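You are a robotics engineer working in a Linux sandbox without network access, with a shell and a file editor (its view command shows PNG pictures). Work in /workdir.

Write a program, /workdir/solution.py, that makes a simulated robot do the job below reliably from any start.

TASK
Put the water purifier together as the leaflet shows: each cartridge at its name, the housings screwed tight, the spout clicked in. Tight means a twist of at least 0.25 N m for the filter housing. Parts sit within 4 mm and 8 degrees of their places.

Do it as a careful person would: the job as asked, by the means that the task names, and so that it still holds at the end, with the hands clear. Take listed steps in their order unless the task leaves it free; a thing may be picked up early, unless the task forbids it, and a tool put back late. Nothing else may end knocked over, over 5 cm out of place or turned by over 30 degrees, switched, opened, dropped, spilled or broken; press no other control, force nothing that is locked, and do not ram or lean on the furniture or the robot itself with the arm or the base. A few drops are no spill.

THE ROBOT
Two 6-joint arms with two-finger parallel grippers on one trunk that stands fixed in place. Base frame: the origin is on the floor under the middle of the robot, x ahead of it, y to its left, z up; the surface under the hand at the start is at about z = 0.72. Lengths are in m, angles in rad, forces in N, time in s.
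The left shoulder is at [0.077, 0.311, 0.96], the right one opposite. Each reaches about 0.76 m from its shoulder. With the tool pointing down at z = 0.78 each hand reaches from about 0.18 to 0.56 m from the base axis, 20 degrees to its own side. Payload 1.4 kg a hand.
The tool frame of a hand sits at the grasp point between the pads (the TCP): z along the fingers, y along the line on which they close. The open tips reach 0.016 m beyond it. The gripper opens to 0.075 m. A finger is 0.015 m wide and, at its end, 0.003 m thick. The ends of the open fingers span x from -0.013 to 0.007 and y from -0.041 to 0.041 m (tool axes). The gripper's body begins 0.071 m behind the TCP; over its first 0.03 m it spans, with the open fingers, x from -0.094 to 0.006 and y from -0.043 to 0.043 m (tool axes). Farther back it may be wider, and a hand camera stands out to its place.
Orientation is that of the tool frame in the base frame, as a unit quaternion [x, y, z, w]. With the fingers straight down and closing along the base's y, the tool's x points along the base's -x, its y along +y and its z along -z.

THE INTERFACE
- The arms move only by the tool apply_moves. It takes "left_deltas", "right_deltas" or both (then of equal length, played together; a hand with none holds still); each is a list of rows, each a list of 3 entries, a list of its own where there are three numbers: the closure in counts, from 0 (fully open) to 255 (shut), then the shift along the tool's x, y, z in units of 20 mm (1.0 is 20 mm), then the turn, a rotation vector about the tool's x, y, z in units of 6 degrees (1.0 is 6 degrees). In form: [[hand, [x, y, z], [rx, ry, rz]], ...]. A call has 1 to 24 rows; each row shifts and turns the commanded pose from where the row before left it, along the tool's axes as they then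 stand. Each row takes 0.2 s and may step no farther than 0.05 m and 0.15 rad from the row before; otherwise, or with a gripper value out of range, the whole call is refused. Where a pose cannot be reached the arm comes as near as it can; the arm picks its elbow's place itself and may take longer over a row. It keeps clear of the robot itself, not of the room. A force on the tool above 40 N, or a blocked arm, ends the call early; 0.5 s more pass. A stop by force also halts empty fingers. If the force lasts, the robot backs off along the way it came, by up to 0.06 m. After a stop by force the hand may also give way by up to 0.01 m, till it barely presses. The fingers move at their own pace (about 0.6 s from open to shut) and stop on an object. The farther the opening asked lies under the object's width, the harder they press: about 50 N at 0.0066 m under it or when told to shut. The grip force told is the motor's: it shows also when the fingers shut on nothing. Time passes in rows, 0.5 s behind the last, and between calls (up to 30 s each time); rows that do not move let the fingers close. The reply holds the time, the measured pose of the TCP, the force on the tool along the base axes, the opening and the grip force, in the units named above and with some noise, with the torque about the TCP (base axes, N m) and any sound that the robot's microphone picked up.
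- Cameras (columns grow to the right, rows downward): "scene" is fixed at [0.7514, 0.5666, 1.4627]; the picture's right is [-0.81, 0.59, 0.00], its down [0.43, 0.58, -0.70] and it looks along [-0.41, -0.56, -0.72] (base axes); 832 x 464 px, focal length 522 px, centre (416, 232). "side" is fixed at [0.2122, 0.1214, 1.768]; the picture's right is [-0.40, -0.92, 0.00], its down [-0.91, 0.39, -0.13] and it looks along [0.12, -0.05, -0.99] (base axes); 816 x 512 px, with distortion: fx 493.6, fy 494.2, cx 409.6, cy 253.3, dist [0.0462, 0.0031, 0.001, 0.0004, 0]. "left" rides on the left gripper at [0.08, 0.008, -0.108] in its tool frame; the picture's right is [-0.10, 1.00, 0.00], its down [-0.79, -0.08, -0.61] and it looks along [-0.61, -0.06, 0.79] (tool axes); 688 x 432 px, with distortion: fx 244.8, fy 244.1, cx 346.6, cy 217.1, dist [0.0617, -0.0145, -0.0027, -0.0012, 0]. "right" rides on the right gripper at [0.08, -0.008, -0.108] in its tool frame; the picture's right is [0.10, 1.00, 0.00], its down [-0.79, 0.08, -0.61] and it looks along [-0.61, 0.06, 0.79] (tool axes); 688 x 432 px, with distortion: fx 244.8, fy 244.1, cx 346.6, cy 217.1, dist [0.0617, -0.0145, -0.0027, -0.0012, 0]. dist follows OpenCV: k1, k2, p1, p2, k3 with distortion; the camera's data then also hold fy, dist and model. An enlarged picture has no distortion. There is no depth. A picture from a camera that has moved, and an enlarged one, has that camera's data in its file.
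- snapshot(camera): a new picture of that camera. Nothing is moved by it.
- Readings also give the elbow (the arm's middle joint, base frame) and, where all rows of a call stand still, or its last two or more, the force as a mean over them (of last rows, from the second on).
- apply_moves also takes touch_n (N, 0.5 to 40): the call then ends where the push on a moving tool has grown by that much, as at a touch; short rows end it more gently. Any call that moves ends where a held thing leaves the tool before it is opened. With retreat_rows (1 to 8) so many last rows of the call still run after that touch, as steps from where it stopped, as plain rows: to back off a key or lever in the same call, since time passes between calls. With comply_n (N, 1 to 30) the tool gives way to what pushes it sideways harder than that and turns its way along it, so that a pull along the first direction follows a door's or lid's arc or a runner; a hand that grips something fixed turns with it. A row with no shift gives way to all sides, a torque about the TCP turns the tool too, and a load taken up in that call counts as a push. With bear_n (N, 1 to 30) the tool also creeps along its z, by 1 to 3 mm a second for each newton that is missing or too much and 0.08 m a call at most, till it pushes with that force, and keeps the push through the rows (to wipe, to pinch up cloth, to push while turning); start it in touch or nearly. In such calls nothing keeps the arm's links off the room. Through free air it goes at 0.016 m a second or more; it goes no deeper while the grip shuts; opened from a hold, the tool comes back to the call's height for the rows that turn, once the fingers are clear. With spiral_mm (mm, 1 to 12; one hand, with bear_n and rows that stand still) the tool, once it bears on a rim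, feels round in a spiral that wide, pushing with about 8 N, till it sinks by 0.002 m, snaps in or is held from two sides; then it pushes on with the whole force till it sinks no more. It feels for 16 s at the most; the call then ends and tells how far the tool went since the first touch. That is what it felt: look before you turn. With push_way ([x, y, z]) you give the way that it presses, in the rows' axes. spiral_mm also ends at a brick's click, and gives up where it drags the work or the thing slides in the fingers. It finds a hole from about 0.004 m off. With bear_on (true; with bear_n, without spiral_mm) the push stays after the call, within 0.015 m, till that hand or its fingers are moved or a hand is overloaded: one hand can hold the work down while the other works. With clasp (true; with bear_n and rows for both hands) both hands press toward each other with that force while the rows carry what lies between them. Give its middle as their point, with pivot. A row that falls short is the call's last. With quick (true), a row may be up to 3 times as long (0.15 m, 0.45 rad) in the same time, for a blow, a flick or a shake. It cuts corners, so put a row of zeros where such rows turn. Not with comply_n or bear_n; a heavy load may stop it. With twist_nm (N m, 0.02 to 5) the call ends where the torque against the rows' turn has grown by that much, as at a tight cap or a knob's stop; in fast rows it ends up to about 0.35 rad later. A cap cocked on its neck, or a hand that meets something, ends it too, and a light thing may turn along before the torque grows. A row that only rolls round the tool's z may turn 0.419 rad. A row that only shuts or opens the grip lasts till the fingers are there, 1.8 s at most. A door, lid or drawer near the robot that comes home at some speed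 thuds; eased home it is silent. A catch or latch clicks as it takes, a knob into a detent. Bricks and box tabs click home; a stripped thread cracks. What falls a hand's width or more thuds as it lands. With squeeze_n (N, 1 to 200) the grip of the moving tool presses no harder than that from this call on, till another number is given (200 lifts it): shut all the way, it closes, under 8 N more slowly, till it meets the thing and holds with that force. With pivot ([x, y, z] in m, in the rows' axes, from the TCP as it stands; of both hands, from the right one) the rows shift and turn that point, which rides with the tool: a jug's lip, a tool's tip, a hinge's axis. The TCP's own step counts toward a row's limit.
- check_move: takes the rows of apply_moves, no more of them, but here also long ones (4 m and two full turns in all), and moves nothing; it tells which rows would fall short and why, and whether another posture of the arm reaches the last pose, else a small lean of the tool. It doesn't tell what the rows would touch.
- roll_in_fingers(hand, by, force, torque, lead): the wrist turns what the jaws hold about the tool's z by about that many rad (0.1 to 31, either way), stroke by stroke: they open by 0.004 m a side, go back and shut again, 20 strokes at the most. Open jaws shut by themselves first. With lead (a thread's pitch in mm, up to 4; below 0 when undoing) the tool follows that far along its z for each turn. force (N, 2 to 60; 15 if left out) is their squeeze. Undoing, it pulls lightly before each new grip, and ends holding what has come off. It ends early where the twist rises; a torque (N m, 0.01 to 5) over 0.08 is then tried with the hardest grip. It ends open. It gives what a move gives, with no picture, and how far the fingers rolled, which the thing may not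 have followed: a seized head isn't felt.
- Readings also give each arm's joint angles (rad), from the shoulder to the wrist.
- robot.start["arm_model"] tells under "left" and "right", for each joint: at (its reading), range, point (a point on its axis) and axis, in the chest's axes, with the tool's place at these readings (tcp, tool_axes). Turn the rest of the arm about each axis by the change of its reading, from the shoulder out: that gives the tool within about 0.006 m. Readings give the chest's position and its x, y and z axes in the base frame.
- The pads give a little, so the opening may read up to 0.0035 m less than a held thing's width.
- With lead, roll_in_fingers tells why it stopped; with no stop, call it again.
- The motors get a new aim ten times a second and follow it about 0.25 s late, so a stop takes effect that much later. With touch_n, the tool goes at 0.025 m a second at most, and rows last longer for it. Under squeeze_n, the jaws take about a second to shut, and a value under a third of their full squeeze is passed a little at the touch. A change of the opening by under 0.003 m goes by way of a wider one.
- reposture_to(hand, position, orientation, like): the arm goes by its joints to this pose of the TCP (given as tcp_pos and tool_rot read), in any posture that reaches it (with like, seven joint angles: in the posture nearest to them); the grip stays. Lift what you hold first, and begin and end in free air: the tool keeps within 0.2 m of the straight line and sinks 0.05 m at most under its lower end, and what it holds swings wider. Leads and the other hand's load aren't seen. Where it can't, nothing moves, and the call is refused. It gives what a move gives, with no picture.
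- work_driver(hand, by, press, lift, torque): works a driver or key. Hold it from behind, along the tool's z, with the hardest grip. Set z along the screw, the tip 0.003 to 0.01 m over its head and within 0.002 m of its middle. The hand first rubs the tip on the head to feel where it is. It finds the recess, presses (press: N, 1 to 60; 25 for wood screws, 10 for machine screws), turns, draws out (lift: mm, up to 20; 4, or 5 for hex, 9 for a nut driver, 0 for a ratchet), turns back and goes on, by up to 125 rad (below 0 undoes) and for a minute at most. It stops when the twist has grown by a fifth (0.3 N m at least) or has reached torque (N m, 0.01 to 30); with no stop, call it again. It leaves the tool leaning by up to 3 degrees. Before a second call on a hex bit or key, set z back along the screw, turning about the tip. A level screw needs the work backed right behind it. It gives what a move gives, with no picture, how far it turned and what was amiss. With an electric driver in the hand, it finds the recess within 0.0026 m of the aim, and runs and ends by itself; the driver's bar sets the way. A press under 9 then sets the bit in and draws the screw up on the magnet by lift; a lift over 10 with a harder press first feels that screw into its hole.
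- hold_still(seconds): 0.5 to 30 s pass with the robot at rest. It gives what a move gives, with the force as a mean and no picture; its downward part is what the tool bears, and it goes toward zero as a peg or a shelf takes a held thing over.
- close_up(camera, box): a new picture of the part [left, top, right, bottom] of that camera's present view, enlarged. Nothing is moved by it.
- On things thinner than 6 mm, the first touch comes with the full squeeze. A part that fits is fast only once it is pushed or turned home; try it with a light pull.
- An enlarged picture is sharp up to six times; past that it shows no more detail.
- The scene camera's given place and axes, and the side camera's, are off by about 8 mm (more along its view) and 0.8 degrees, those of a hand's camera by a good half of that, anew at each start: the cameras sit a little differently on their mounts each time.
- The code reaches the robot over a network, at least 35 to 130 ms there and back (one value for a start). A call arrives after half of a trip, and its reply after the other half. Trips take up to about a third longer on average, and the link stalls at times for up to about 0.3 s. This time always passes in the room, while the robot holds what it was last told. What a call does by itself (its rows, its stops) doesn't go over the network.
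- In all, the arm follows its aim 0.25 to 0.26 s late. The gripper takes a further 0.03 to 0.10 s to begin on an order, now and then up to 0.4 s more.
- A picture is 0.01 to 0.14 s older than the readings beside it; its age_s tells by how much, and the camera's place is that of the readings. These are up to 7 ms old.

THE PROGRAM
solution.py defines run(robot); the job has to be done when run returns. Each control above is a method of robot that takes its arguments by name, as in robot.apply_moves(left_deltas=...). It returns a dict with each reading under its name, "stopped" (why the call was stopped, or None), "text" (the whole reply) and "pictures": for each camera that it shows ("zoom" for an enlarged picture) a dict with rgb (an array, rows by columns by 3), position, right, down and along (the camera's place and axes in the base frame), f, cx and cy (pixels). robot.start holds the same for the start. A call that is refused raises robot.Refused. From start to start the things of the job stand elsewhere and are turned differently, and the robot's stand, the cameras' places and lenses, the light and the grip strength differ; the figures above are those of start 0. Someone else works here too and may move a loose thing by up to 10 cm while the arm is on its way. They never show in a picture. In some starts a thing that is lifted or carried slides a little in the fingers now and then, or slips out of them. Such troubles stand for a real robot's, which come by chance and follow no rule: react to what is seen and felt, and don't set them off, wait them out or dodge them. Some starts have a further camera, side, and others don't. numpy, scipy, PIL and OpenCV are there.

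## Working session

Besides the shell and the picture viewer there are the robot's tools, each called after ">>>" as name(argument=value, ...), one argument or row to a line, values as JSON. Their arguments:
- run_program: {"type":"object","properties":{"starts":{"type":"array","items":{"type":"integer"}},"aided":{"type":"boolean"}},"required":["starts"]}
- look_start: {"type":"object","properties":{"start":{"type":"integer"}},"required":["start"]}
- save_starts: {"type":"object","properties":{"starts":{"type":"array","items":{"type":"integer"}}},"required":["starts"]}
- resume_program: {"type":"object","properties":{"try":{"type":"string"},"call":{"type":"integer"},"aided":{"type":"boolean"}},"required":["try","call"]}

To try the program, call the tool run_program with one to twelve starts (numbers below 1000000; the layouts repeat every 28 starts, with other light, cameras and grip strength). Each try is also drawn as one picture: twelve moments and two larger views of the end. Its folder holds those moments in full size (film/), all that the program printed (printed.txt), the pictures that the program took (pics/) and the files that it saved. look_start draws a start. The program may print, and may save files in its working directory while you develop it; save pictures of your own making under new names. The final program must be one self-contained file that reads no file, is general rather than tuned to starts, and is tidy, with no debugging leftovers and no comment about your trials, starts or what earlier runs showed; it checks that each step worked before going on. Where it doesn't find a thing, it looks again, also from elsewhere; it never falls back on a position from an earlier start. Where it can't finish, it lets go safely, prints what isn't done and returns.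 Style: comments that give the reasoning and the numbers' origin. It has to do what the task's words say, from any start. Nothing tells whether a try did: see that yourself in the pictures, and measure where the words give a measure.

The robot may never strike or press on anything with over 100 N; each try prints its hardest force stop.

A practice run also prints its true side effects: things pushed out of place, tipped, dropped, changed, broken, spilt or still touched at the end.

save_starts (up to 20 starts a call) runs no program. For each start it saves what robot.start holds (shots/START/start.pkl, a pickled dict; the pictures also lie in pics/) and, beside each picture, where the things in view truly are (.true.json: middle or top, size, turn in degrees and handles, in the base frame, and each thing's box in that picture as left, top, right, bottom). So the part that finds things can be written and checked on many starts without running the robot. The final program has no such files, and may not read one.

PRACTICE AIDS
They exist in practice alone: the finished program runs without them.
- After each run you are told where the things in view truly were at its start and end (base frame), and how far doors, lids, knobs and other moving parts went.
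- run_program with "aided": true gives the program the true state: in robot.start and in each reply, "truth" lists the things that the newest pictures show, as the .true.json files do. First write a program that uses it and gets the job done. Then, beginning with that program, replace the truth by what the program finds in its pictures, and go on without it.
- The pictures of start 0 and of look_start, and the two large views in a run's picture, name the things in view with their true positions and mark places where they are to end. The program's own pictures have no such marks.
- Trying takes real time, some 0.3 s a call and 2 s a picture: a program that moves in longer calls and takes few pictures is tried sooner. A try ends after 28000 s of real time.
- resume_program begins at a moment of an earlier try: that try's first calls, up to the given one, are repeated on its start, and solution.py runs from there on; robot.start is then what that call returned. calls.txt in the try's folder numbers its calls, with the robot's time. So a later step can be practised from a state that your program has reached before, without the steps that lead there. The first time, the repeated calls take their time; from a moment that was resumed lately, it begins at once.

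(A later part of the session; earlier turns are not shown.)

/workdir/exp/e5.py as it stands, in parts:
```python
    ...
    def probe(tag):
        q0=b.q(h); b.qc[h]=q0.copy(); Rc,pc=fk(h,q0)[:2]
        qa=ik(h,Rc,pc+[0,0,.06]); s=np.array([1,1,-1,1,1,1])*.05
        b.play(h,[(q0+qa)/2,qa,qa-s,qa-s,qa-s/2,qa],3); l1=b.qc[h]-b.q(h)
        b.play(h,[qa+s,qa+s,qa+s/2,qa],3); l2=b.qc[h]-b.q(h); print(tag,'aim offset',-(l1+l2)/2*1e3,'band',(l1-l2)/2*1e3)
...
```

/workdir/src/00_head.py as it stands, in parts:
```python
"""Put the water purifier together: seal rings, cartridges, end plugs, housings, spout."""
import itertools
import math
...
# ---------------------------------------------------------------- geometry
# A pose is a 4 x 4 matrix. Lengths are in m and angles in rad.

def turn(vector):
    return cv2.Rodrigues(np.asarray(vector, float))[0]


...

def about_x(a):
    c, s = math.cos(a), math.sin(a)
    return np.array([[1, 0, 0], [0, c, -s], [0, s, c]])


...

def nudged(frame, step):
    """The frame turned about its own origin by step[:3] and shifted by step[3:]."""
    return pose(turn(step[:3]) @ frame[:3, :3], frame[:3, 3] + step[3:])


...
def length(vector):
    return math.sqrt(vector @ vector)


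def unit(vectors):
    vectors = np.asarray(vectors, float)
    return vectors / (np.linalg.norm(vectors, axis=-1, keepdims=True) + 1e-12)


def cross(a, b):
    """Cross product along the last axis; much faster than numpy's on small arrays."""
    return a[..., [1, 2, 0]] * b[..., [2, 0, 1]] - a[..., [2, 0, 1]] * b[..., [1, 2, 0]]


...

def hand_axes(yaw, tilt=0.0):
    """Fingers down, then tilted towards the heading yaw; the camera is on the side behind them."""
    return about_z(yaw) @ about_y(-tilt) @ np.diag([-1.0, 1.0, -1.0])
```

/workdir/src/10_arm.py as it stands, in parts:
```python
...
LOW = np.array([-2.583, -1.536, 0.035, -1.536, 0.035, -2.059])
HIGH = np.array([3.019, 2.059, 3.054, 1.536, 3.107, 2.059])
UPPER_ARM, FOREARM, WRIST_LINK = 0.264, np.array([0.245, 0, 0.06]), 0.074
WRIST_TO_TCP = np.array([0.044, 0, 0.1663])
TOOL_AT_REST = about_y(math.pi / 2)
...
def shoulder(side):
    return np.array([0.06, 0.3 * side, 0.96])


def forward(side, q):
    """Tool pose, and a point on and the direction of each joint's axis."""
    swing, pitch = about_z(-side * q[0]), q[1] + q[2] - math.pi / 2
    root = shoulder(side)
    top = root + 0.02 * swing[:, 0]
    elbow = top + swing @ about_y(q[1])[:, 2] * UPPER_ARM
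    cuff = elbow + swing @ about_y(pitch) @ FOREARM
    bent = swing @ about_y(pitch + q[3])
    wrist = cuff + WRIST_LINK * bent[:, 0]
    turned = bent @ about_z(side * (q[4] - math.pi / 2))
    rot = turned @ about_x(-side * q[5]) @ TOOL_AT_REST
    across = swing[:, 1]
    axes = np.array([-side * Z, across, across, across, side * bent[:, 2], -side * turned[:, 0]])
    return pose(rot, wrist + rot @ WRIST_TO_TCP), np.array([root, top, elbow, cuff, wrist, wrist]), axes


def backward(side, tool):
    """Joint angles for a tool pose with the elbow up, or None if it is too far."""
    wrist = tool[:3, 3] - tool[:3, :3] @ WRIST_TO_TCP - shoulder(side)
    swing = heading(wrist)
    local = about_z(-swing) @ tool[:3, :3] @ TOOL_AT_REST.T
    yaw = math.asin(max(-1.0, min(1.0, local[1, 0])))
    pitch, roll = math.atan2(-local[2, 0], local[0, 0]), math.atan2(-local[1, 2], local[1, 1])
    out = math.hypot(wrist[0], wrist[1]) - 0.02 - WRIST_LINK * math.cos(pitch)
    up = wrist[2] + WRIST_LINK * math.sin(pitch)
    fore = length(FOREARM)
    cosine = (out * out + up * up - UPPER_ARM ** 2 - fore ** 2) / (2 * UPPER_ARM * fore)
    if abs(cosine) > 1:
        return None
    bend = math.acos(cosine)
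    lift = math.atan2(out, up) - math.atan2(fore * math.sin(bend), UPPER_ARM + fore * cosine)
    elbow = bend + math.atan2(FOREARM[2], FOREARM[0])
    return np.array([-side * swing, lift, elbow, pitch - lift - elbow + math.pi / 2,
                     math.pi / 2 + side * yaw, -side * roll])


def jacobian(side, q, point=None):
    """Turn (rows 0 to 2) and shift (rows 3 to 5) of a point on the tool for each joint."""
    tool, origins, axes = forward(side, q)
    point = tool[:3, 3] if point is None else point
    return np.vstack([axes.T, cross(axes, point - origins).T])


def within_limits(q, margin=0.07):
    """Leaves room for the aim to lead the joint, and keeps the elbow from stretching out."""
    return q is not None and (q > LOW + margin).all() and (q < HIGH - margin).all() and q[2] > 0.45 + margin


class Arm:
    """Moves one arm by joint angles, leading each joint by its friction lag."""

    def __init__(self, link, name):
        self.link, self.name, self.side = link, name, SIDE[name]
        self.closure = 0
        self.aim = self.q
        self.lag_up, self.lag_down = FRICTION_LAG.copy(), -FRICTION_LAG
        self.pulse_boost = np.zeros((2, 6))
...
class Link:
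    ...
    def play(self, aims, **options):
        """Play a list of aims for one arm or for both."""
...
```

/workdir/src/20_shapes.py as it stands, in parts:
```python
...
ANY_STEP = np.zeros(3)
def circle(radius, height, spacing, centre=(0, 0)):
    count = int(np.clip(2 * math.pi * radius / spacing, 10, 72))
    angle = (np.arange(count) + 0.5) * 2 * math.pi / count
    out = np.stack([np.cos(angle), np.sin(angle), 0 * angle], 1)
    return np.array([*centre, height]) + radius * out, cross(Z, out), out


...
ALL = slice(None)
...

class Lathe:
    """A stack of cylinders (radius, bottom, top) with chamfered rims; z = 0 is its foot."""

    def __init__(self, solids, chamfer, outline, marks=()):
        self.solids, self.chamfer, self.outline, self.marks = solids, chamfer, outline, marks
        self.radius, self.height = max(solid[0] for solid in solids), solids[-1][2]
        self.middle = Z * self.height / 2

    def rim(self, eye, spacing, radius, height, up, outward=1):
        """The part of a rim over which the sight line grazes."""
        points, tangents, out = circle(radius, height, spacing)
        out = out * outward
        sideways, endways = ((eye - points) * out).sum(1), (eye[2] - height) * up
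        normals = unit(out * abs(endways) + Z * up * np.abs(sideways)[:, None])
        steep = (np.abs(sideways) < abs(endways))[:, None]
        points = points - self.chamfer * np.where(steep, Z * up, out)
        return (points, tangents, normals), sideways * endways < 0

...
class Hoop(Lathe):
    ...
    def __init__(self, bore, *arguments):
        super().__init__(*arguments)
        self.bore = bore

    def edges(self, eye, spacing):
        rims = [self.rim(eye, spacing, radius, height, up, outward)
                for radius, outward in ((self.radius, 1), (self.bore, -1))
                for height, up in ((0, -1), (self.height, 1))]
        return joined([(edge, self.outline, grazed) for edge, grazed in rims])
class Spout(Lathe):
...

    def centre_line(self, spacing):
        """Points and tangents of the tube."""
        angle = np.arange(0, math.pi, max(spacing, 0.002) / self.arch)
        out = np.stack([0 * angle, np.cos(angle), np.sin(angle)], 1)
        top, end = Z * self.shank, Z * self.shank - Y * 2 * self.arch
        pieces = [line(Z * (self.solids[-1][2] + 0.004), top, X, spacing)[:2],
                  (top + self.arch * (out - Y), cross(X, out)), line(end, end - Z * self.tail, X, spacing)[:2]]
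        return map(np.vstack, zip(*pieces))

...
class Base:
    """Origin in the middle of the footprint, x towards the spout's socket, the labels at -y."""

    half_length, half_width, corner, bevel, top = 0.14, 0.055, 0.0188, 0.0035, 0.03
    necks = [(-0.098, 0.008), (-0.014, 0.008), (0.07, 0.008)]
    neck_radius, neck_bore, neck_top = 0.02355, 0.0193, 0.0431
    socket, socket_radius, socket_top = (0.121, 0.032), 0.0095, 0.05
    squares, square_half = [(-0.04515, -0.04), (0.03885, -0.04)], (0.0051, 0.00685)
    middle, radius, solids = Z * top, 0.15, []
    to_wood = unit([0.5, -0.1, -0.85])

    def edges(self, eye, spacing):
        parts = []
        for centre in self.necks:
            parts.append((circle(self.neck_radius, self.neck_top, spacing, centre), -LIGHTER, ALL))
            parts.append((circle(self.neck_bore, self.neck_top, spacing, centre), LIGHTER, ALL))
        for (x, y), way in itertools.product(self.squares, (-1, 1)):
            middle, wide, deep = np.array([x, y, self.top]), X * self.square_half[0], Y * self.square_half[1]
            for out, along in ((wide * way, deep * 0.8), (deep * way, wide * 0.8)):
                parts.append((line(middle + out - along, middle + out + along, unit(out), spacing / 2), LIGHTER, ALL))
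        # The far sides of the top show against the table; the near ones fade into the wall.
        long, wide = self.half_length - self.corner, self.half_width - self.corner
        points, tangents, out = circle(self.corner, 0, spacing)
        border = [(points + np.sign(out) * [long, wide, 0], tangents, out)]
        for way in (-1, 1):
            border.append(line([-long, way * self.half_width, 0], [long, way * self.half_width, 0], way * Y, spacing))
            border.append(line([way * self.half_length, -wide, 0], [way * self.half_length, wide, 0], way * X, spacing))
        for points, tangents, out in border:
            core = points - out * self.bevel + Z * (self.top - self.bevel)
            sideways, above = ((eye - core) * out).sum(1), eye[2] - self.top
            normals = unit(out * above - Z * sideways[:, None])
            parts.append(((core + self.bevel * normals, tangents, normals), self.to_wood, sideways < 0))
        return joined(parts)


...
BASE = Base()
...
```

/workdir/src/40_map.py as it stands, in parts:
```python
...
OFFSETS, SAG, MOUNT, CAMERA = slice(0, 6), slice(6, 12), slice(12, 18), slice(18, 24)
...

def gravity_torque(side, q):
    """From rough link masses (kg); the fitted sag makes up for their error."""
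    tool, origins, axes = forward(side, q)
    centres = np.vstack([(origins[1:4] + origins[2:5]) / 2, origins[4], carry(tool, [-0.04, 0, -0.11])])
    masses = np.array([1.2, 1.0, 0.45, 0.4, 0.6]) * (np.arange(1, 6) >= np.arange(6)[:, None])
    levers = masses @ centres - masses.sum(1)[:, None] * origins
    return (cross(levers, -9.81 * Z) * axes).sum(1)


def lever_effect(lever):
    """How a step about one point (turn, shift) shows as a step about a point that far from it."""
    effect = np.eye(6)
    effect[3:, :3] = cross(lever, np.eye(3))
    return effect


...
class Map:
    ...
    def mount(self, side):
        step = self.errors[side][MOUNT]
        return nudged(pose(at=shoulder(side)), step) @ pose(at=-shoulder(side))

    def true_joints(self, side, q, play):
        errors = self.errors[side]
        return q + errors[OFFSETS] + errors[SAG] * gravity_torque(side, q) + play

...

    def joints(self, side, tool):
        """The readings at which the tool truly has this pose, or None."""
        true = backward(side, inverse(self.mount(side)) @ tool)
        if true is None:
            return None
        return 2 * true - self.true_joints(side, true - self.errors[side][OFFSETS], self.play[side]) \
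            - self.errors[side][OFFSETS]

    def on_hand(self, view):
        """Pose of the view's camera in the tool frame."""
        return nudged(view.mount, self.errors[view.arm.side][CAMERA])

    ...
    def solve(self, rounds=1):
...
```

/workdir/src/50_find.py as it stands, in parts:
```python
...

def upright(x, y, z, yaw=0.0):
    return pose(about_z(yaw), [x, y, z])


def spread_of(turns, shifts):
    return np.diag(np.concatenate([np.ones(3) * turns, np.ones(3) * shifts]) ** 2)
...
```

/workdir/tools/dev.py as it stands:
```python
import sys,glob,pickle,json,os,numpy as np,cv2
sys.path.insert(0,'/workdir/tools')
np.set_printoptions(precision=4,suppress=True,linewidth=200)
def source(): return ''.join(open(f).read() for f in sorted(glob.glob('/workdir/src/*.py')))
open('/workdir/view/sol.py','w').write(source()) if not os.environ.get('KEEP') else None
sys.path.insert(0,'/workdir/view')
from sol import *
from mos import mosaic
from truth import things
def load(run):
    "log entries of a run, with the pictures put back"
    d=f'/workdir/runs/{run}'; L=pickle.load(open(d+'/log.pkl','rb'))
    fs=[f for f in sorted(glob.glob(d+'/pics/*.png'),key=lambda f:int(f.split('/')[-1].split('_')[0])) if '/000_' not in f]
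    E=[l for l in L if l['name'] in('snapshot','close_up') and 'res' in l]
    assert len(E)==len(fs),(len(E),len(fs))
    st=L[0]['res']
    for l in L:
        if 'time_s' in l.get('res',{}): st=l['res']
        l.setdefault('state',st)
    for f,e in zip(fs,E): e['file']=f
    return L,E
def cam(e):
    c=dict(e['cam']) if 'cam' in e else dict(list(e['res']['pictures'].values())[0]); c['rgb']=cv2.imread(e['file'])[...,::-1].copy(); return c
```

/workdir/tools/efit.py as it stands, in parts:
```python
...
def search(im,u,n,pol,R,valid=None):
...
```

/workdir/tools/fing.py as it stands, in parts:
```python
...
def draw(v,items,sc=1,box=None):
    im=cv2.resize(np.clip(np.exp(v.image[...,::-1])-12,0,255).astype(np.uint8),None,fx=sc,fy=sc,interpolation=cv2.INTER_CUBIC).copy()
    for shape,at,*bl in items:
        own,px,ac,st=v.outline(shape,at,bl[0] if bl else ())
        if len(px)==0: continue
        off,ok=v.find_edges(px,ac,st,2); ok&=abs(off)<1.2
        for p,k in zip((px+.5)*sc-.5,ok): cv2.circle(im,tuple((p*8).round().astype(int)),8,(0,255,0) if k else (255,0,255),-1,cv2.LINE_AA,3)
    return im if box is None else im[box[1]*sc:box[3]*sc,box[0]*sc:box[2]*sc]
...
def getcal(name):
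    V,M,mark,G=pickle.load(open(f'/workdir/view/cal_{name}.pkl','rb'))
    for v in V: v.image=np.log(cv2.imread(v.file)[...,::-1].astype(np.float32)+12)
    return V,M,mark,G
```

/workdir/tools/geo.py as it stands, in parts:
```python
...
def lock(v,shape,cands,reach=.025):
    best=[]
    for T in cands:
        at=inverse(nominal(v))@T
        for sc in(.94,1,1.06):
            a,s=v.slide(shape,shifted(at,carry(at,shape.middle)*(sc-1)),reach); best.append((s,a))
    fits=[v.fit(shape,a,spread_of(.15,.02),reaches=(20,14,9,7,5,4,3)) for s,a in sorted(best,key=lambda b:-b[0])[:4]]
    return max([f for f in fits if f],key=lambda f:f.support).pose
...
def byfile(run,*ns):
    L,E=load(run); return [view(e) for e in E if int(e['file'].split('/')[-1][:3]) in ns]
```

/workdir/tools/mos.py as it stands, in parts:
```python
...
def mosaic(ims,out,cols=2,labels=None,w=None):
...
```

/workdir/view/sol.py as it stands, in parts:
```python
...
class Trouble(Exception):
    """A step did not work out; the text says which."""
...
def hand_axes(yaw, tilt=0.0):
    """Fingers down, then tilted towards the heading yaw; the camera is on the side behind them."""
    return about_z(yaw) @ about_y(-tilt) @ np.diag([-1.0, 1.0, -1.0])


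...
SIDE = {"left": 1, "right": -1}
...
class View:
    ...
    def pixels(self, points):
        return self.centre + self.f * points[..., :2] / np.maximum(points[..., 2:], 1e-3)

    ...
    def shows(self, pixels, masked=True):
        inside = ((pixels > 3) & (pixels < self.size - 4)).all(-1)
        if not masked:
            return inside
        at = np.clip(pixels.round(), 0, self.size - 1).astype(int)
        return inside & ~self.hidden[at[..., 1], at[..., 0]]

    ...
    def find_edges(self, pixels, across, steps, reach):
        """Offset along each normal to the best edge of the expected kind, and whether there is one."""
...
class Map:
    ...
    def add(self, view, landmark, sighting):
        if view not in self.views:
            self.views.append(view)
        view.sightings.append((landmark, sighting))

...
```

View /workdir/view/a.png

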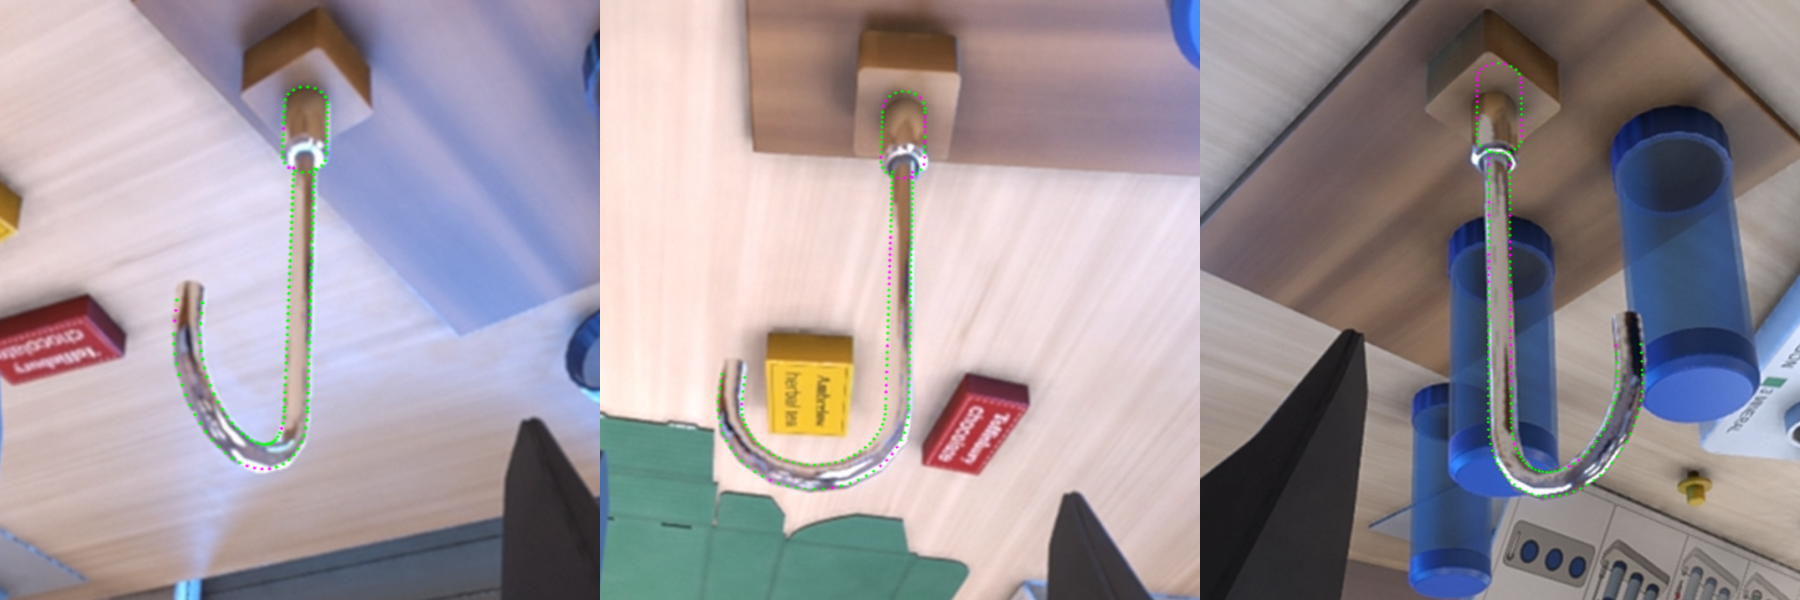

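>>> run_program(
  starts=[0],
  aided=true,
)

```text
start 0: the program ran to its end; ended at 36 s after 501 calls; force stops 0; side effects: none; picture: runs/014_start0/film.png
truly, at the start (base frame, m): purifier base middle [0.357, -0.06, 0.745], turned 26.0 degrees; seal ring middle [0.363, 0.251, 0.738], turned -95.0 degrees; sediment cartridge middle [0.405, 0.445, 0.77], turned -48.0 degrees; end plug middle [0.236, 0.099, 0.733], turned -8.0 degrees; seal ring middle [0.453, 0.243, 0.738], turned -95.0 degrees; carbon cartridge middle [0.482, 0.387, 0.778], turned -22.0 degrees; end plug middle [0.568, 0.024, 0.733], turned -44.0 degrees; seal ring middle [0.542, 0.235, 0.738], turned -95.0 degrees; mineral cartridge middle [0.265, 0.344, 0.77], turned -43.0 degrees; end plug middle [0.477, 0.115, 0.733], turned -111.0 degrees; filter housing middle [0.33, -0.253, 0.794], turned -94.0 degrees; filter housing middle [0.435, -0.271, 0.794], turned -74.0 degrees; filter housing middle [0.592, -0.192, 0.786], turned -177.0 degrees; purifier spout middle [0.315, -0.342, 0.834], turned -94.0 degrees; housing board middle [0.417, -0.299, 0.736], turned -94.0 degrees; side rail middle [0.44, 0.611, 0.742], turned 0.0 degrees
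truly, at the end (base frame, m): purifier base middle [0.357, -0.06, 0.745], turned 26.0 degrees; seal ring middle [0.363, 0.251, 0.738], turned -95.0 degrees; sediment cartridge middle [0.405, 0.445, 0.77], turned -48.0 degrees; end plug middle [0.236, 0.099, 0.733], turned -8.0 degrees; seal ring middle [0.453, 0.243, 0.738], turned -95.0 degrees; carbon cartridge middle [0.482, 0.387, 0.778], turned -22.0 degrees; end plug middle [0.568, 0.024, 0.733], turned -44.0 degrees; seal ring middle [0.542, 0.235, 0.738], turned -95.0 degrees; mineral cartridge middle [0.265, 0.344, 0.77], turned -43.0 degrees; end plug middle [0.477, 0.115, 0.733], turned -111.0 degrees; filter housing middle [0.33, -0.253, 0.794], turned -94.0 degrees; filter housing middle [0.435, -0.271, 0.794], turned -74.0 degrees; filter housing middle [0.592, -0.192, 0.786], turned -177.0 degrees; purifier spout middle [0.315, -0.342, 0.834], turned -94.0 degrees; cartridge board middle [0.458, 0.307, 0.731], turned -95.0 degrees; housing board middle [0.417, -0.299, 0.736], turned -94.0 degrees
```

```bash
cd /workdir; export OMP_NUM_THREADS=1; cat > /tmp/a.py <<'E'
import sys; sys.path.insert(0,'/workdir/tools')
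from fing import *
import re
o=pickle.load(open('/workdir/runs/014_start0/probe.pkl','rb')); D=[]
for yaw,tilt,z,y,xs,r in o:
    m=re.search(r'\(row (\d+): ([^;]*)',r)
    if m and 'body' not in m[2]: continue
    D.append((yaw,tilt,z,y,xs[int(m[1])-1]+.0047 if m else .11))
D=np.array(D); print(len(D))
R=np.array([hand_axes(a,b) for a,b in D[:,:2]])
def pred(S,X0,Z0):
    S=np.vstack([S,S*[1,-1,1,1]]); c=np.einsum('nij,kj->nki',R,S[:,:3]); up=c[...,2]+D[:,2:3]-Z0; r=S[:,3]
    reach=np.where(up<r,np.sqrt(np.maximum(r**2-np.maximum(up,0)**2,0)),-(up-r)*8)
    a=X0+reach-c[...,0]; return np.maximum(a.max(1),.11),a.argmax(1)%(len(S)//2)
S0=np.array([[0,.04,.008,.008],[-.01,.043,-.012,.014],[-.035,.045,-.045,.02],[-.07,.03,-.075,.025],[-.02,.04,-.08,.025],[.08,0,-.108,.025],[-.044,.04,-.115,.04],[-.044,0,-.166,.04]])
sel=(D[:,3]<.24)&(D[:,4]<.335)
def res(p): return np.concatenate([(pred(p[2:].reshape(-1,4),*p[:2])[0]-D[:,4])[sel]/.004,(p[2:]-S0.ravel())/np.repeat([.001,.002,.01,.01,.01,.01,.02,.02],4)])
best=min((least_squares(res,np.concatenate([[x,z],S0.ravel()]),loss='soft_l1') for x in(.13,.14) for z in(.85,.865,.88)),key=lambda r:r.cost)
p=best.x; print(p[:2]); print(p[2:].reshape(-1,4)); x,k=pred(p[2:].reshape(-1,4),*p[:2]); e=x-D[:,4]; print(np.bincount(k[sel]))
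print(np.percentile(e[sel],[1,5,25,50,75,95,99]))
for i in np.argsort(e)[:22]: print(np.degrees(D[i,:2]).round(),D[i,2:],x[i].round(3),k[i])
E
python3 /tmp/a.py
```

```text
451
[0.1558 0.8587]
[[ 0.0024  0.0395  0.008   0.0073]
 [-0.0024  0.0413 -0.0131  0.0175]
 [-0.0357  0.0451 -0.0452  0.0213]
 [-0.0735  0.0417 -0.0691  0.0302]
 [-0.0103  0.0408 -0.0717  0.0308]
 [ 0.0846  0.0145 -0.1233  0.0139]
 [-0.0402  0.0333 -0.1083  0.0332]
 [-0.044   0.     -0.166   0.04  ]]
[94 54  5 35 28 40]
[-0.1059 -0.0582 -0.0051  0.      0.0016  0.0108  0.0283]
[27. 53.] [0.9373 0.3369 0.2744] 0.11 5
[24. 60.] [0.9339 0.3893 0.2581] 0.11 5
[26. 30.] [0.8801 0.3538 0.2692] 0.123 0
[-22.  35.] [0.931  0.2    0.2529] 0.11 0
[-16.  58.] [0.9077 0.3122 0.2475] 0.11 5
[29. 27.] [0.9331 0.3213 0.2294] 0.11 0
[-43.  51.] [0.9192 0.2242 0.2293] 0.11 0
[-131.  -21.] [0.9198 0.2966 0.2282] 0.11 0
[-42.  42.] [0.921  0.1419 0.2228] 0.11 0
[-1. 60.] [0.9126 0.3864 0.2212] 0.11 5
[1. 7.] [0.9132 0.274  0.2186] 0.11 0
[-12.  49.] [0.8747 0.2551 0.2545] 0.151 5
[-19.  19.] [0.9231 0.2118 0.2103] 0.11 0
[-130.  -36.] [0.9132 0.2885 0.2065] 0.11 3
[48. 57.] [0.9155 0.3145 0.2045] 0.11 5
[49. 25.] [0.9409 0.3888 0.2043] 0.11 0
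[54. 35.] [0.8821 0.3834 0.2145] 0.121 0
[-109.    1.] [0.9017 0.2964 0.2007] 0.11 0
[-3. 12.] [0.9081 0.2354 0.1999] 0.11 0
[-111.   -2.] [0.8824 0.3361 0.213 ] 0.123 0
[-43.  19.] [0.8827 0.2459 0.2042] 0.115 0
[-74.  19.] [0.8887 0.2815 0.1963] 0.11 0
```

```bash
cd /workdir; export OMP_NUM_THREADS=1; cat >> /tmp/a.py <<'E'
print('-----')
def pred2(S,P):
    S=np.vstack([S,S*[1,-1,1,1]]); c=np.einsum('nij,kj->nki',R,S[:,:3]); r=S[:,3]; out=[]
    for X0,Z0 in (P[:2],P[2:4]):
        up=c[...,2]+D[:,2:3]-Z0
        out.append(X0+np.where(up<r,np.sqrt(np.maximum(r**2-np.maximum(up,0)**2,0)),-(up-r)*6)-c[...,0])
    dy=np.maximum(abs(c[...,1]+D[:,3:4]-.3)-P[6],0); up=np.hypot(np.maximum(c[...,2]+D[:,2:3]-P[5],0),dy)
    out.append(P[4]+np.where(up<r,np.sqrt(np.maximum(r**2-up**2,0)),-(up-r)*4)-c[...,0])
    a=np.concatenate(out,1); return np.clip(a.max(1),.11,.34),a.argmax(1)
def res(p): return np.concatenate([(pred2(p[7:].reshape(-1,4),p[:7])[0]-np.minimum(D[:,4],.34))/.004,(p[7:]-S0.ravel())/np.repeat([.001,.002,.01,.01,.01,.004,.02,.02],4)])
best=min((least_squares(res,np.concatenate([[x,z,x1,z1,.13,z2,.05],S0.ravel()]),loss='soft_l1',max_nfev=40) for x in(.145,) for z in(.85,.87) for x1,z1 in((.1,.93),(.12,.91),(.08,.96)) for z2 in(.95,1.02)),key=lambda r:r.cost)
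p=best.x; print(p[:7],best.cost); print(p[7:].reshape(-1,4)); x,k=pred2(p[7:].reshape(-1,4),p[:7]); e=x-np.minimum(D[:,4],.34); print(np.bincount(k//16),np.bincount(k%8))
print(np.percentile(e,[1,5,25,50,75,95,99]))
for i in list(np.argsort(e)[:14])+list(np.argsort(e)[-5:]): print(np.degrees(D[i,:2]).round(),D[i,2:],x[i].round(3),k[i]//16,k[i]%8)
E
python3 /tmp/a.py | sed -n '/-----/,$p'
```

```text
-----
[0.1561 0.8563 0.0234 0.8974 0.1078 1.0098 0.0389] 488.6473475847522
[[ 0.0047  0.0399  0.0078  0.0074]
 [ 0.0015  0.0375 -0.0115  0.0154]
 [-0.0086  0.0398 -0.0443  0.0268]
 [-0.0712  0.0446 -0.0654  0.0261]
 [-0.0006  0.0469 -0.0592  0.0219]
 [ 0.0947 -0.0031 -0.121   0.0104]
 [-0.0418  0.0325 -0.0999  0.0347]
 [-0.0454  0.0002 -0.1644  0.0368]]
[305  31 115] [102  45  33  65 100  93  11   2]
[-0.0212 -0.0116 -0.0034  0.      0.0028  0.0164  0.04  ]
[-73. -33.] [0.8889 0.229  0.1416] 0.11 1 1
[ -7. -15.] [0.914  0.2553 0.1483] 0.117 2 1
[-42.  42.] [0.921  0.1419 0.2228] 0.198 2 5
[-56. -24.] [0.897  0.2547 0.1348] 0.11 2 1
[26. 30.] [0.8801 0.3538 0.2692] 0.248 2 5
[-4. -3.] [0.8749 0.2232 0.1632] 0.142 0 0
[-121.  -23.] [0.8564 0.1656 0.2256] 0.206 0 3
[25.  1.] [0.8416 0.3317 0.2266] 0.207 2 5
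[84. 22.] [0.9117 0.3232 0.1961] 0.178 2 4
[27. 53.] [0.9373 0.3369 0.2744] 0.257 2 5
[-74.  19.] [0.8887 0.2815 0.1963] 0.18 2 4
[-1. 60.] [0.9126 0.3864 0.2212] 0.205 2 6
[59. 20.] [0.7727 0.2889 0.2519] 0.236 0 5
[-99. -36.] [0.8695 0.1806 0.2403] 0.224 0 3
[ 91. -43.] [0.8856 0.3793 0.1392] 0.183 0 3
[-15. -44.] [0.7405 0.2245 0.1234] 0.182 0 0
[-5. 50.] [0.8821 0.0384 0.11  ] 0.187 1 5
[ 73. -35.] [0.7509 0.4077 0.11  ] 0.213 0 4
[ 84. -44.] [0.7573 0.406  0.11  ] 0.22 0 4
```

```bash
cd /workdir; export OMP_NUM_THREADS=1; cp -r src view/src_v1; python3 - <<'E'
p='/workdir/src/00_head.py'; s=open(p).read()
a=s.index('def about_x(a):'); b=s.index('def nudged(')
s=s[:a]+'''def about(axis, angle):
    first, second = (axis + 1) % 3, (axis + 2) % 3
    rot = np.zeros(np.shape(angle) + (3, 3))
    rot[..., axis, axis] = 1
    rot[..., first, first] = rot[..., second, second] = np.cos(angle)
    rot[..., second, first] = np.sin(angle)
    rot[..., first, second] = -rot[..., second, first]
    return rot


about_x, about_y, about_z = (functools.partial(about, axis) for axis in range(3))


def pose(rot=np.eye(3), at=(0, 0, 0)):
    out = np.zeros(np.broadcast_shapes(rot.shape[:-2], np.shape(at)[:-1]) + (4, 4))
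    out[..., :3, :3], out[..., :3, 3], out[..., 3, 3] = rot, at, 1
    return out


def upright(x, y, z, yaw=0.0):
    return pose(about_z(yaw), [x, y, z])


def inverse(frame):
    rot = frame[..., :3, :3].swapaxes(-1, -2)
    return pose(rot, -(rot @ frame[..., :3, 3:])[..., 0])


def carry(frame, points):
    points, shift = np.asarray(points, float), frame[..., :3, 3]
    if frame.ndim > 2 and points.ndim > 1:
        shift = shift[..., None, :]
    return points @ frame[..., :3, :3].swapaxes(-1, -2) + shift


def shifted(frame, by):
    return pose(frame[..., :3, :3], frame[..., :3, 3] + by)


'''+s[b:]
s=s.replace('import itertools','import functools\nimport heapq\nimport itertools')
s=s.replace("# A pose is a 4 x 4 matrix. Lengths are in m and angles in rad.","# A pose is a 4 x 4 matrix; most helpers also take stacks of them. Lengths are in m, angles in rad.")
s=s.replace('''def hand_axes(''','''def swing(start, end):
    """The smallest rotation that takes one unit vector to another."""
    axis = cross(start, end)
    return turn(unit(axis) * math.atan2(length(axis), start @ end))


def hand_axes(''').replace('about_y(-tilt)','about_y(np.negative(tilt))')
open(p,'w').write(s)

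p='/workdir/src/10_arm.py'; s=open(p).read()
a=s.index('def forward('); b=s.index('def jacobian(')
s=s[:a]+'''def forward(side, q):
    """Tool pose, and a point on and the direction of each joint's axis."""
    q = np.moveaxis(q, -1, 0)
    swung, pitch = about_z(-side * q[0]), q[1] + q[2] - math.pi / 2
    top = shoulder(side) + 0.02 * swung[..., 0]
    elbow = top + (swung @ about_y(q[1]))[..., 2] * UPPER_ARM
    cuff = elbow + swung @ about_y(pitch) @ FOREARM
    bent = swung @ about_y(pitch + q[3])
    wrist = cuff + WRIST_LINK * bent[..., 0]
    turned = bent @ about_z(side * (q[4] - math.pi / 2))
    rot = turned @ about_x(-side * q[5]) @ TOOL_AT_REST
    across = swung[..., 1]
    return (pose(rot, wrist + rot @ WRIST_TO_TCP),
            np.stack([top - 0.02 * swung[..., 0], top, elbow, cuff, wrist, wrist], -2),
            np.stack([-side * swung[..., 2], across, across, across, side * bent[..., 2], -side * turned[..., 0]], -2))


def backward(side, tool):
    """Joint angles for a tool pose with the elbow up; a pose too far away gives a straight elbow."""
    x, y, z = np.moveaxis(carry(tool, -WRIST_TO_TCP) - shoulder(side), -1, 0)
    swung = np.arctan2(y, x)
    local = about_z(-swung) @ tool[..., :3, :3] @ TOOL_AT_REST.T
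    yaw = np.arcsin(np.clip(local[..., 1, 0], -1, 1))
    pitch, roll = np.arctan2(-local[..., 2, 0], local[..., 0, 0]), np.arctan2(-local[..., 1, 2], local[..., 1, 1])
    out, up = np.hypot(x, y) - 0.02 - WRIST_LINK * np.cos(pitch), z + WRIST_LINK * np.sin(pitch)
    fore = length(FOREARM)
    bend = np.arccos(np.clip((out * out + up * up - UPPER_ARM ** 2 - fore ** 2) / (2 * UPPER_ARM * fore), -1, 1))
    lift = np.arctan2(out, up) - np.arctan2(fore * np.sin(bend), UPPER_ARM + fore * np.cos(bend))
    elbow = bend + math.atan2(FOREARM[2], FOREARM[0])
    return np.stack([-side * swung, lift, elbow, pitch - lift - elbow + math.pi / 2,
                     math.pi / 2 + side * yaw, -side * roll], -1)


'''+s[b:]
a=s.index('def within_limits('); b=s.index('class Arm:')
s=s[:a]+'''def leeway(q):
    """Distance (rad) to the nearest joint limit; a nearly straight elbow counts as one."""
    return np.minimum(np.minimum(q - LOW, HIGH - q).min(-1), q[..., 2] - 0.45)


'''+s[b:]
open(p,'w').write(s)

p='/workdir/src/40_map.py'; s=open(p).read()
a=s.index('def gravity_torque('); b=s.index('def lever_effect(')
s=s[:a]+'''def gravity_torque(side, q):
    """From rough link masses (kg); the fitted sag makes up for their error."""
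    tool, origins, axes = forward(side, q)
    centres = np.concatenate([(origins[..., 1:5, :] + origins[..., 2:6, :]) / 2, carry(tool, [[-0.04, 0, -0.11]])], -2)
    masses = np.array([1.2, 1.0, 0.45, 0.4, 0.6]) * (np.arange(1, 6) >= np.arange(6)[:, None])
    levers = masses @ centres - masses.sum(1)[:, None] * origins
    return (cross(levers, -9.81 * Z) * axes).sum(-1)


'''+s[b:]
a=s.index('    def joints('); b=s.index('    def on_hand(')
s=s[:a]+'''    def joints(self, side, tool):
        """The readings at which the tool truly has this pose."""
        true = backward(side, inverse(self.mount(side)) @ tool)
        rough = true - self.errors[side][OFFSETS]
        return rough + true - self.true_joints(side, rough, self.play[side])

'''+s[b:]
open(p,'w').write(s)
p='/workdir/src/50_find.py'; s=open(p).read()
s=s.replace('''def upright(x, y, z, yaw=0.0):
    return pose(about_z(yaw), [x, y, z])


''','')
open(p,'w').write(s)
E
cat > /tmp/a.py <<'E'
import sys; sys.path.insert(0,'/workdir/tools')
from fing import *
import time
q=np.random.uniform([-1,0,1,-1,1,-2],[1,1,2,1,2,2],(500,6)); T=forward(-1,q)[0]; b=backward(-1,T); print(np.percentile(abs(b-q).max(1),[50,90]), abs(forward(-1,q[3])[0]-T[3]).max(), gravity_torque(1,q)[3],gravity_torque(1,q[3]))
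t=time.time(); [forward(1,q[0]) for _ in range(1000)]; print(time.time()-t)
V,M,mark,G=getcal('011_start0'); print(abs(M.joints(1,M.tool(1,q))-q)[:3].max()); M.solve(); print([v.misfits for v in M.views])
E
python3 /tmp/a.py
```

```text
[0. 0.] 0.0 [ 0.      9.6347  5.7482  0.9247 -0.0696  0.0102] [ 0.      9.6347  5.7482  0.9247 -0.0696  0.0102]
0.14249086380004883
9.150794205359247e-05
[array([1.3887]), array([1.5724]), array([1.4203]), array([0.6962]), array([0.913]), array([0.3918]), array([0.6267]), array([1.2739])]
```

```bash
cd /workdir; export OMP_NUM_THREADS=1; cat > src/60_room.py <<'E'
# ---------------------------------------------------------------- keeping clear
# The arm and what it holds are balls (x, y, z, radius); the room is made of blocks.

# y is how far a finger's outer face lies from its pad.
FINGER_BALLS = np.array([[0.002, 0.003, 0.0115, 0.0042], [-0.002, 0.004, 0.004, 0.008], [-0.005, 0.007, -0.008, 0.011],
                         [-0.006, 0.014, -0.026, 0.012], [-0.025, 0.012, -0.026, 0.012], [-0.008, 0.028, -0.05, 0.016],
                         [-0.035, 0.028, -0.05, 0.016], [-0.066, 0.03, -0.064, 0.022]])
BODY_BALLS = np.array([[x, y * way, z, radius] for way in (-1, 1) for x, y, z, radius in (
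    (-0.018, 0.022, -0.09, 0.026), (-0.07, 0.022, -0.09, 0.026), (-0.044, 0.032, -0.112, 0.034))]
    + [[-0.044, 0, -0.166, 0.038], [0.04, 0, -0.125, 0.022], [0.083, 0, -0.113, 0.024]])
TIPS = slice(0, 6)

# The robot's own platform and shoulders, as check_move shows them.
TRUNK = [block(upright(0, 0, 0), 0.15, 0.4, 0.5, 0.858), block(upright(0, 0, 0), 0.05, 0.1, 0.5, 1.6)] + [
    block(upright(0.06, 0.3 * side, 0), 0, 0, 0.5, 1.01, 0.05) for side in SIDE.values()]


def hand_balls(opening):
    fingers = FINGER_BALLS.copy()
    fingers[:, 1] += opening / 2 - fingers[:, 3]
    return np.vstack([np.stack([fingers, fingers * [1, -1, 1, 1]], 1).reshape(-1, 4), BODY_BALLS])


def moved_balls(frame, balls):
    return np.column_stack([carry(frame, balls[:, :3]), balls[:, 3]])


def arm_balls(chart, side, q, on_tool):
    """Centres and radii of the balls on the tool, then of the forearm, for a stack of joint readings."""
    tool, origins, _ = forward(side, q + chart.errors[side][OFFSETS])
    elbow, cuff = origins[..., 2:3, :], origins[..., 3:4, :]
    forearm = cuff + np.linspace(0, 0.8, 5)[:, None] * (elbow - cuff)
    centres = np.concatenate([carry(chart.tool(side, q), on_tool[:, :3]), carry(chart.mount(side), forearm)], -2)
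    return centres, np.append(on_tool[:, 3], [0.04] * 5)


def gaps(centres, radii, blocks, most=0.05):
    """Distance of each ball from the nearest block, up to most."""
    points = centres.reshape(-1, 3)
    least = np.full(len(points), most + np.max(radii))
    low, high = points.min(0) - least[0], points.max(0) + least[0]
    for frame, (half_x, half_y, bottom, top, radius) in blocks:
        middle = carry(frame, Z * (bottom + top) / 2)
        extent = np.abs(frame[:3, :3]) @ [half_x + radius, half_y + radius, (top - bottom) / 2]
        if (middle + extent > low).all() and (middle - extent < high).all():
            x, y, z = np.abs((points - middle) @ frame[:3, :3]).T
            out = np.hypot(np.maximum(x - half_x, 0), np.maximum(y - half_y, 0)) - radius
            over = z - (top - bottom) / 2
            apart = np.where((out > 0) & (over > 0), np.hypot(out, over), np.maximum(out, over))
            least = np.minimum(least, apart)
    return np.minimum(least.reshape(centres.shape[:-1]) - radii, most)


def find_way(clearance, start, goal, margin=0.022):
    """Joint vectors that lead from start to goal with the margin kept, except close to both ends.

    Searches a random road map, and checks a road only when it lies on the shortest way.
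    """
    levers = np.array([0.4, 0.4, 0.35, 0.25, 0.2, 0.08])
    ends = np.array([start, goal])
    at_ends = clearance(ends) - 0.003

    def clear(q):
        away = np.linalg.norm((q[:, None] - ends) * levers, axis=2)
        return clearance(q) > np.minimum(margin, (at_ends + 0.15 * away).min(1))

    def passable(a, b):
        return clear(np.linspace(a, b, 3 + int(length((b - a) * levers) / 0.015))).all()

    if passable(start, goal):
        return [goal]
    dice = np.random.default_rng(0)
    for count, scatter in ((120, 0.2), (300, 0.4)):
        share = np.clip(dice.uniform(-0.4, 1.4, (count, 1)), 0, 1)
        # Leaning the shoulder back raises the hand, which is where the room is.
        nodes = start + share * (goal - start) + dice.normal(0, scatter, (count, 6)) - [0, 0.2, 0, 0, 0, 0]
        nodes = np.clip(nodes, LOW + 0.08, HIGH - 0.08)
        nodes = np.vstack([ends, nodes[clear(nodes)]])
        apart = np.linalg.norm((nodes[:, None] - nodes) * levers, axis=2)
        queue, reached = [(apart[0, k] + apart[k, 1], apart[0, k], k, [0]) for k in range(2, len(nodes))], {0}
        heapq.heapify(queue)
        for _ in range(8 * count):
            if not queue:
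                break
            _, gone, node, before = heapq.heappop(queue)
            if node in reached or not passable(nodes[before[-1]], nodes[node]):
                continue
            if passable(nodes[node], goal):
                return list(nodes[before[1:] + [node, 1]])
            reached.add(node)
            for k in np.argsort(apart[node] + apart[1] + 9 * np.isin(np.arange(len(nodes)), [1, *reached]))[:25]:
                # Each further corner counts as 5 cm of way.
                further = gone + apart[node, k] + 0.05
                heapq.heappush(queue, (further + apart[k, 1], further, k, before + [node]))
    raise Trouble("no clear way for the arm")


E
python3 - <<'E'
p='/workdir/src/20_shapes.py'; s=open(p).read()
s=s.replace('''class Lathe:
''','''def block(frame, half_x, half_y, bottom, top, radius=0.0):
    """An obstacle: a prism on the frame's z axis over an oblong that is widened by the radius."""
    return frame, (half_x, half_y, bottom, top, radius)


class Lathe:
''',1)
s=s.replace('''    def rim(self''','''    def blocks(self, at):
        return [block(at, 0, 0, bottom, top, radius) for radius, bottom, top in self.solids]

    def screens(self, at):
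        """What hides other things in a picture."""
        return [(at, self.solids)]

    def balls(self):
        inset = min(0.6 * self.radius, self.height / 2)
        heights = np.linspace(inset, self.height - inset, math.ceil(self.height / self.radius))
        return np.array([[0, 0, z, self.radius] for z in heights])

    def rim(self''',1)
s=s.replace('''        self.bore = bore

''','''        self.bore = bore

    def balls(self):
        return np.column_stack([circle(self.bore - 0.003, self.height / 2, 1)[0], [0.008] * 10])

''',1)
s=s.replace('''    def centre_line(''','''    def blocks(self, at):
        return super().blocks(at) + [
            block(at, 0, 0, 0, self.shank, self.tube),
            block(at @ pose(at=-Y * self.arch), 0, self.arch, self.shank - self.tail, self.height, self.tube)]

    def balls(self):
        points = np.vstack([np.outer(np.arange(0.005, 0.05, 0.012), Z), next(self.centre_line(0.012))])
        return np.column_stack([points, [self.radius] * len(points)])

    def centre_line(''',1)
s=s.replace('''    middle, radius, solids = Z * top, 0.15, []
    to_wood = unit([0.5, -0.1, -0.85])
''','''    middle, radius = Z * top, 0.15
    to_wood = unit([0.5, -0.1, -0.85])

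    def screens(self, at):
        posts = [(centre, self.neck_radius, self.neck_top) for centre in self.necks]
        posts.append((self.socket, self.socket_radius, self.socket_top))
        return [(at @ upright(*centre, 0), [(radius, self.top, top)]) for centre, radius, top in posts]

    def blocks(self, at):
        slab = block(at, self.half_length - self.corner, self.half_width - self.corner, 0, self.top, self.corner)
        return [slab] + [block(where, 0, 0, bottom, top, radius) for where, [(radius, bottom, top)] in self.screens(at)]
''',1)
s=s.replace('''        for (x, y), way in itertools.product(self.squares''','''        for radius in (self.socket_radius, self.socket_bore):
            parts.append((circle(radius, self.socket_top, spacing / 2, self.socket), ANY_STEP, ALL))
        for (x, y), way in itertools.product(self.squares''',1)
s=s.replace("socket, socket_radius, socket_top = (0.121, 0.032), 0.0095, 0.05","socket, socket_radius, socket_bore, socket_top = (0.121, 0.032), 0.0095, 0.0065, 0.05")
open(p,'w').write(s)
E
cat > /tmp/a.py <<'E'
import sys; sys.path.insert(0,'/workdir/tools')
from geo import *
# socket from all survey views (base pose from the other features)
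items=[]
for s in range(12):
    V,M,mark,G=getcal(f'011_start{s}')
    for v in M.views:
        at=v.sightings[0][1].pose; p=carry(at,[.121,.032,.05])
        if v.shows(v.pixels(p)) and length(p)<.42: items.append((v,at))
print(len(items)); p=np.array([.121,.032,.05,.0095])
for it in range(5):
    ob=[]
    for v,at in items:
        P,T,N=circle(p[3],p[2],.003,p[:2]); eye=inverse(at)[:3,3]; far=((eye-P)*N).sum(1)<0.05
        px=v.pixels(carry(at,P)); al=unit(v.pixels(carry(at,P+1e-4*T))-px); ac=np.stack([al[:,1],-al[:,0]],1)
        off,ok=v.find_edges(px,ac,0*P,1.5); ok&=v.shows(px); ob.append((v,at,N[ok],(px+off[:,None]*ac)[ok],ac[ok]))
    f=lambda p:np.concatenate([((v.pixels(carry(at,p[:3]+p[3]*N))-tg)*ac).sum(1) for v,at,N,tg,ac in ob])
    r=least_squares(f,p,loss='cauchy',f_scale=.3); p=r.x; print(p*1e3,np.median(abs(r.fun)))
Base.socket,Base.socket_top,Base.socket_radius=tuple(p[:2]),p[2],p[3]
out=[]
for v in byfile('013_start4',27,30,32):
    at=lock(v,BASE,[upright(.45,-.127,.72,np.radians(-91))],.03); out.append(draw(v,[(BASE,at)]))
mosaic(out,'/workdir/view/a.png',3)
E
python3 /tmp/a.py
```

```text
26
[121.8051  31.86    49.7712   9.0539] 0.1745098807301436
[121.8929  31.8446  49.6751   9.0173] 0.19395772415361623
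[121.8931  31.8484  49.6666   9.0163] 0.19191873192569375
[121.8916  31.846   49.6798   9.0177] 0.19394263701050538
[121.8921  31.8492  49.6636   9.0169] 0.19333907351857993
```

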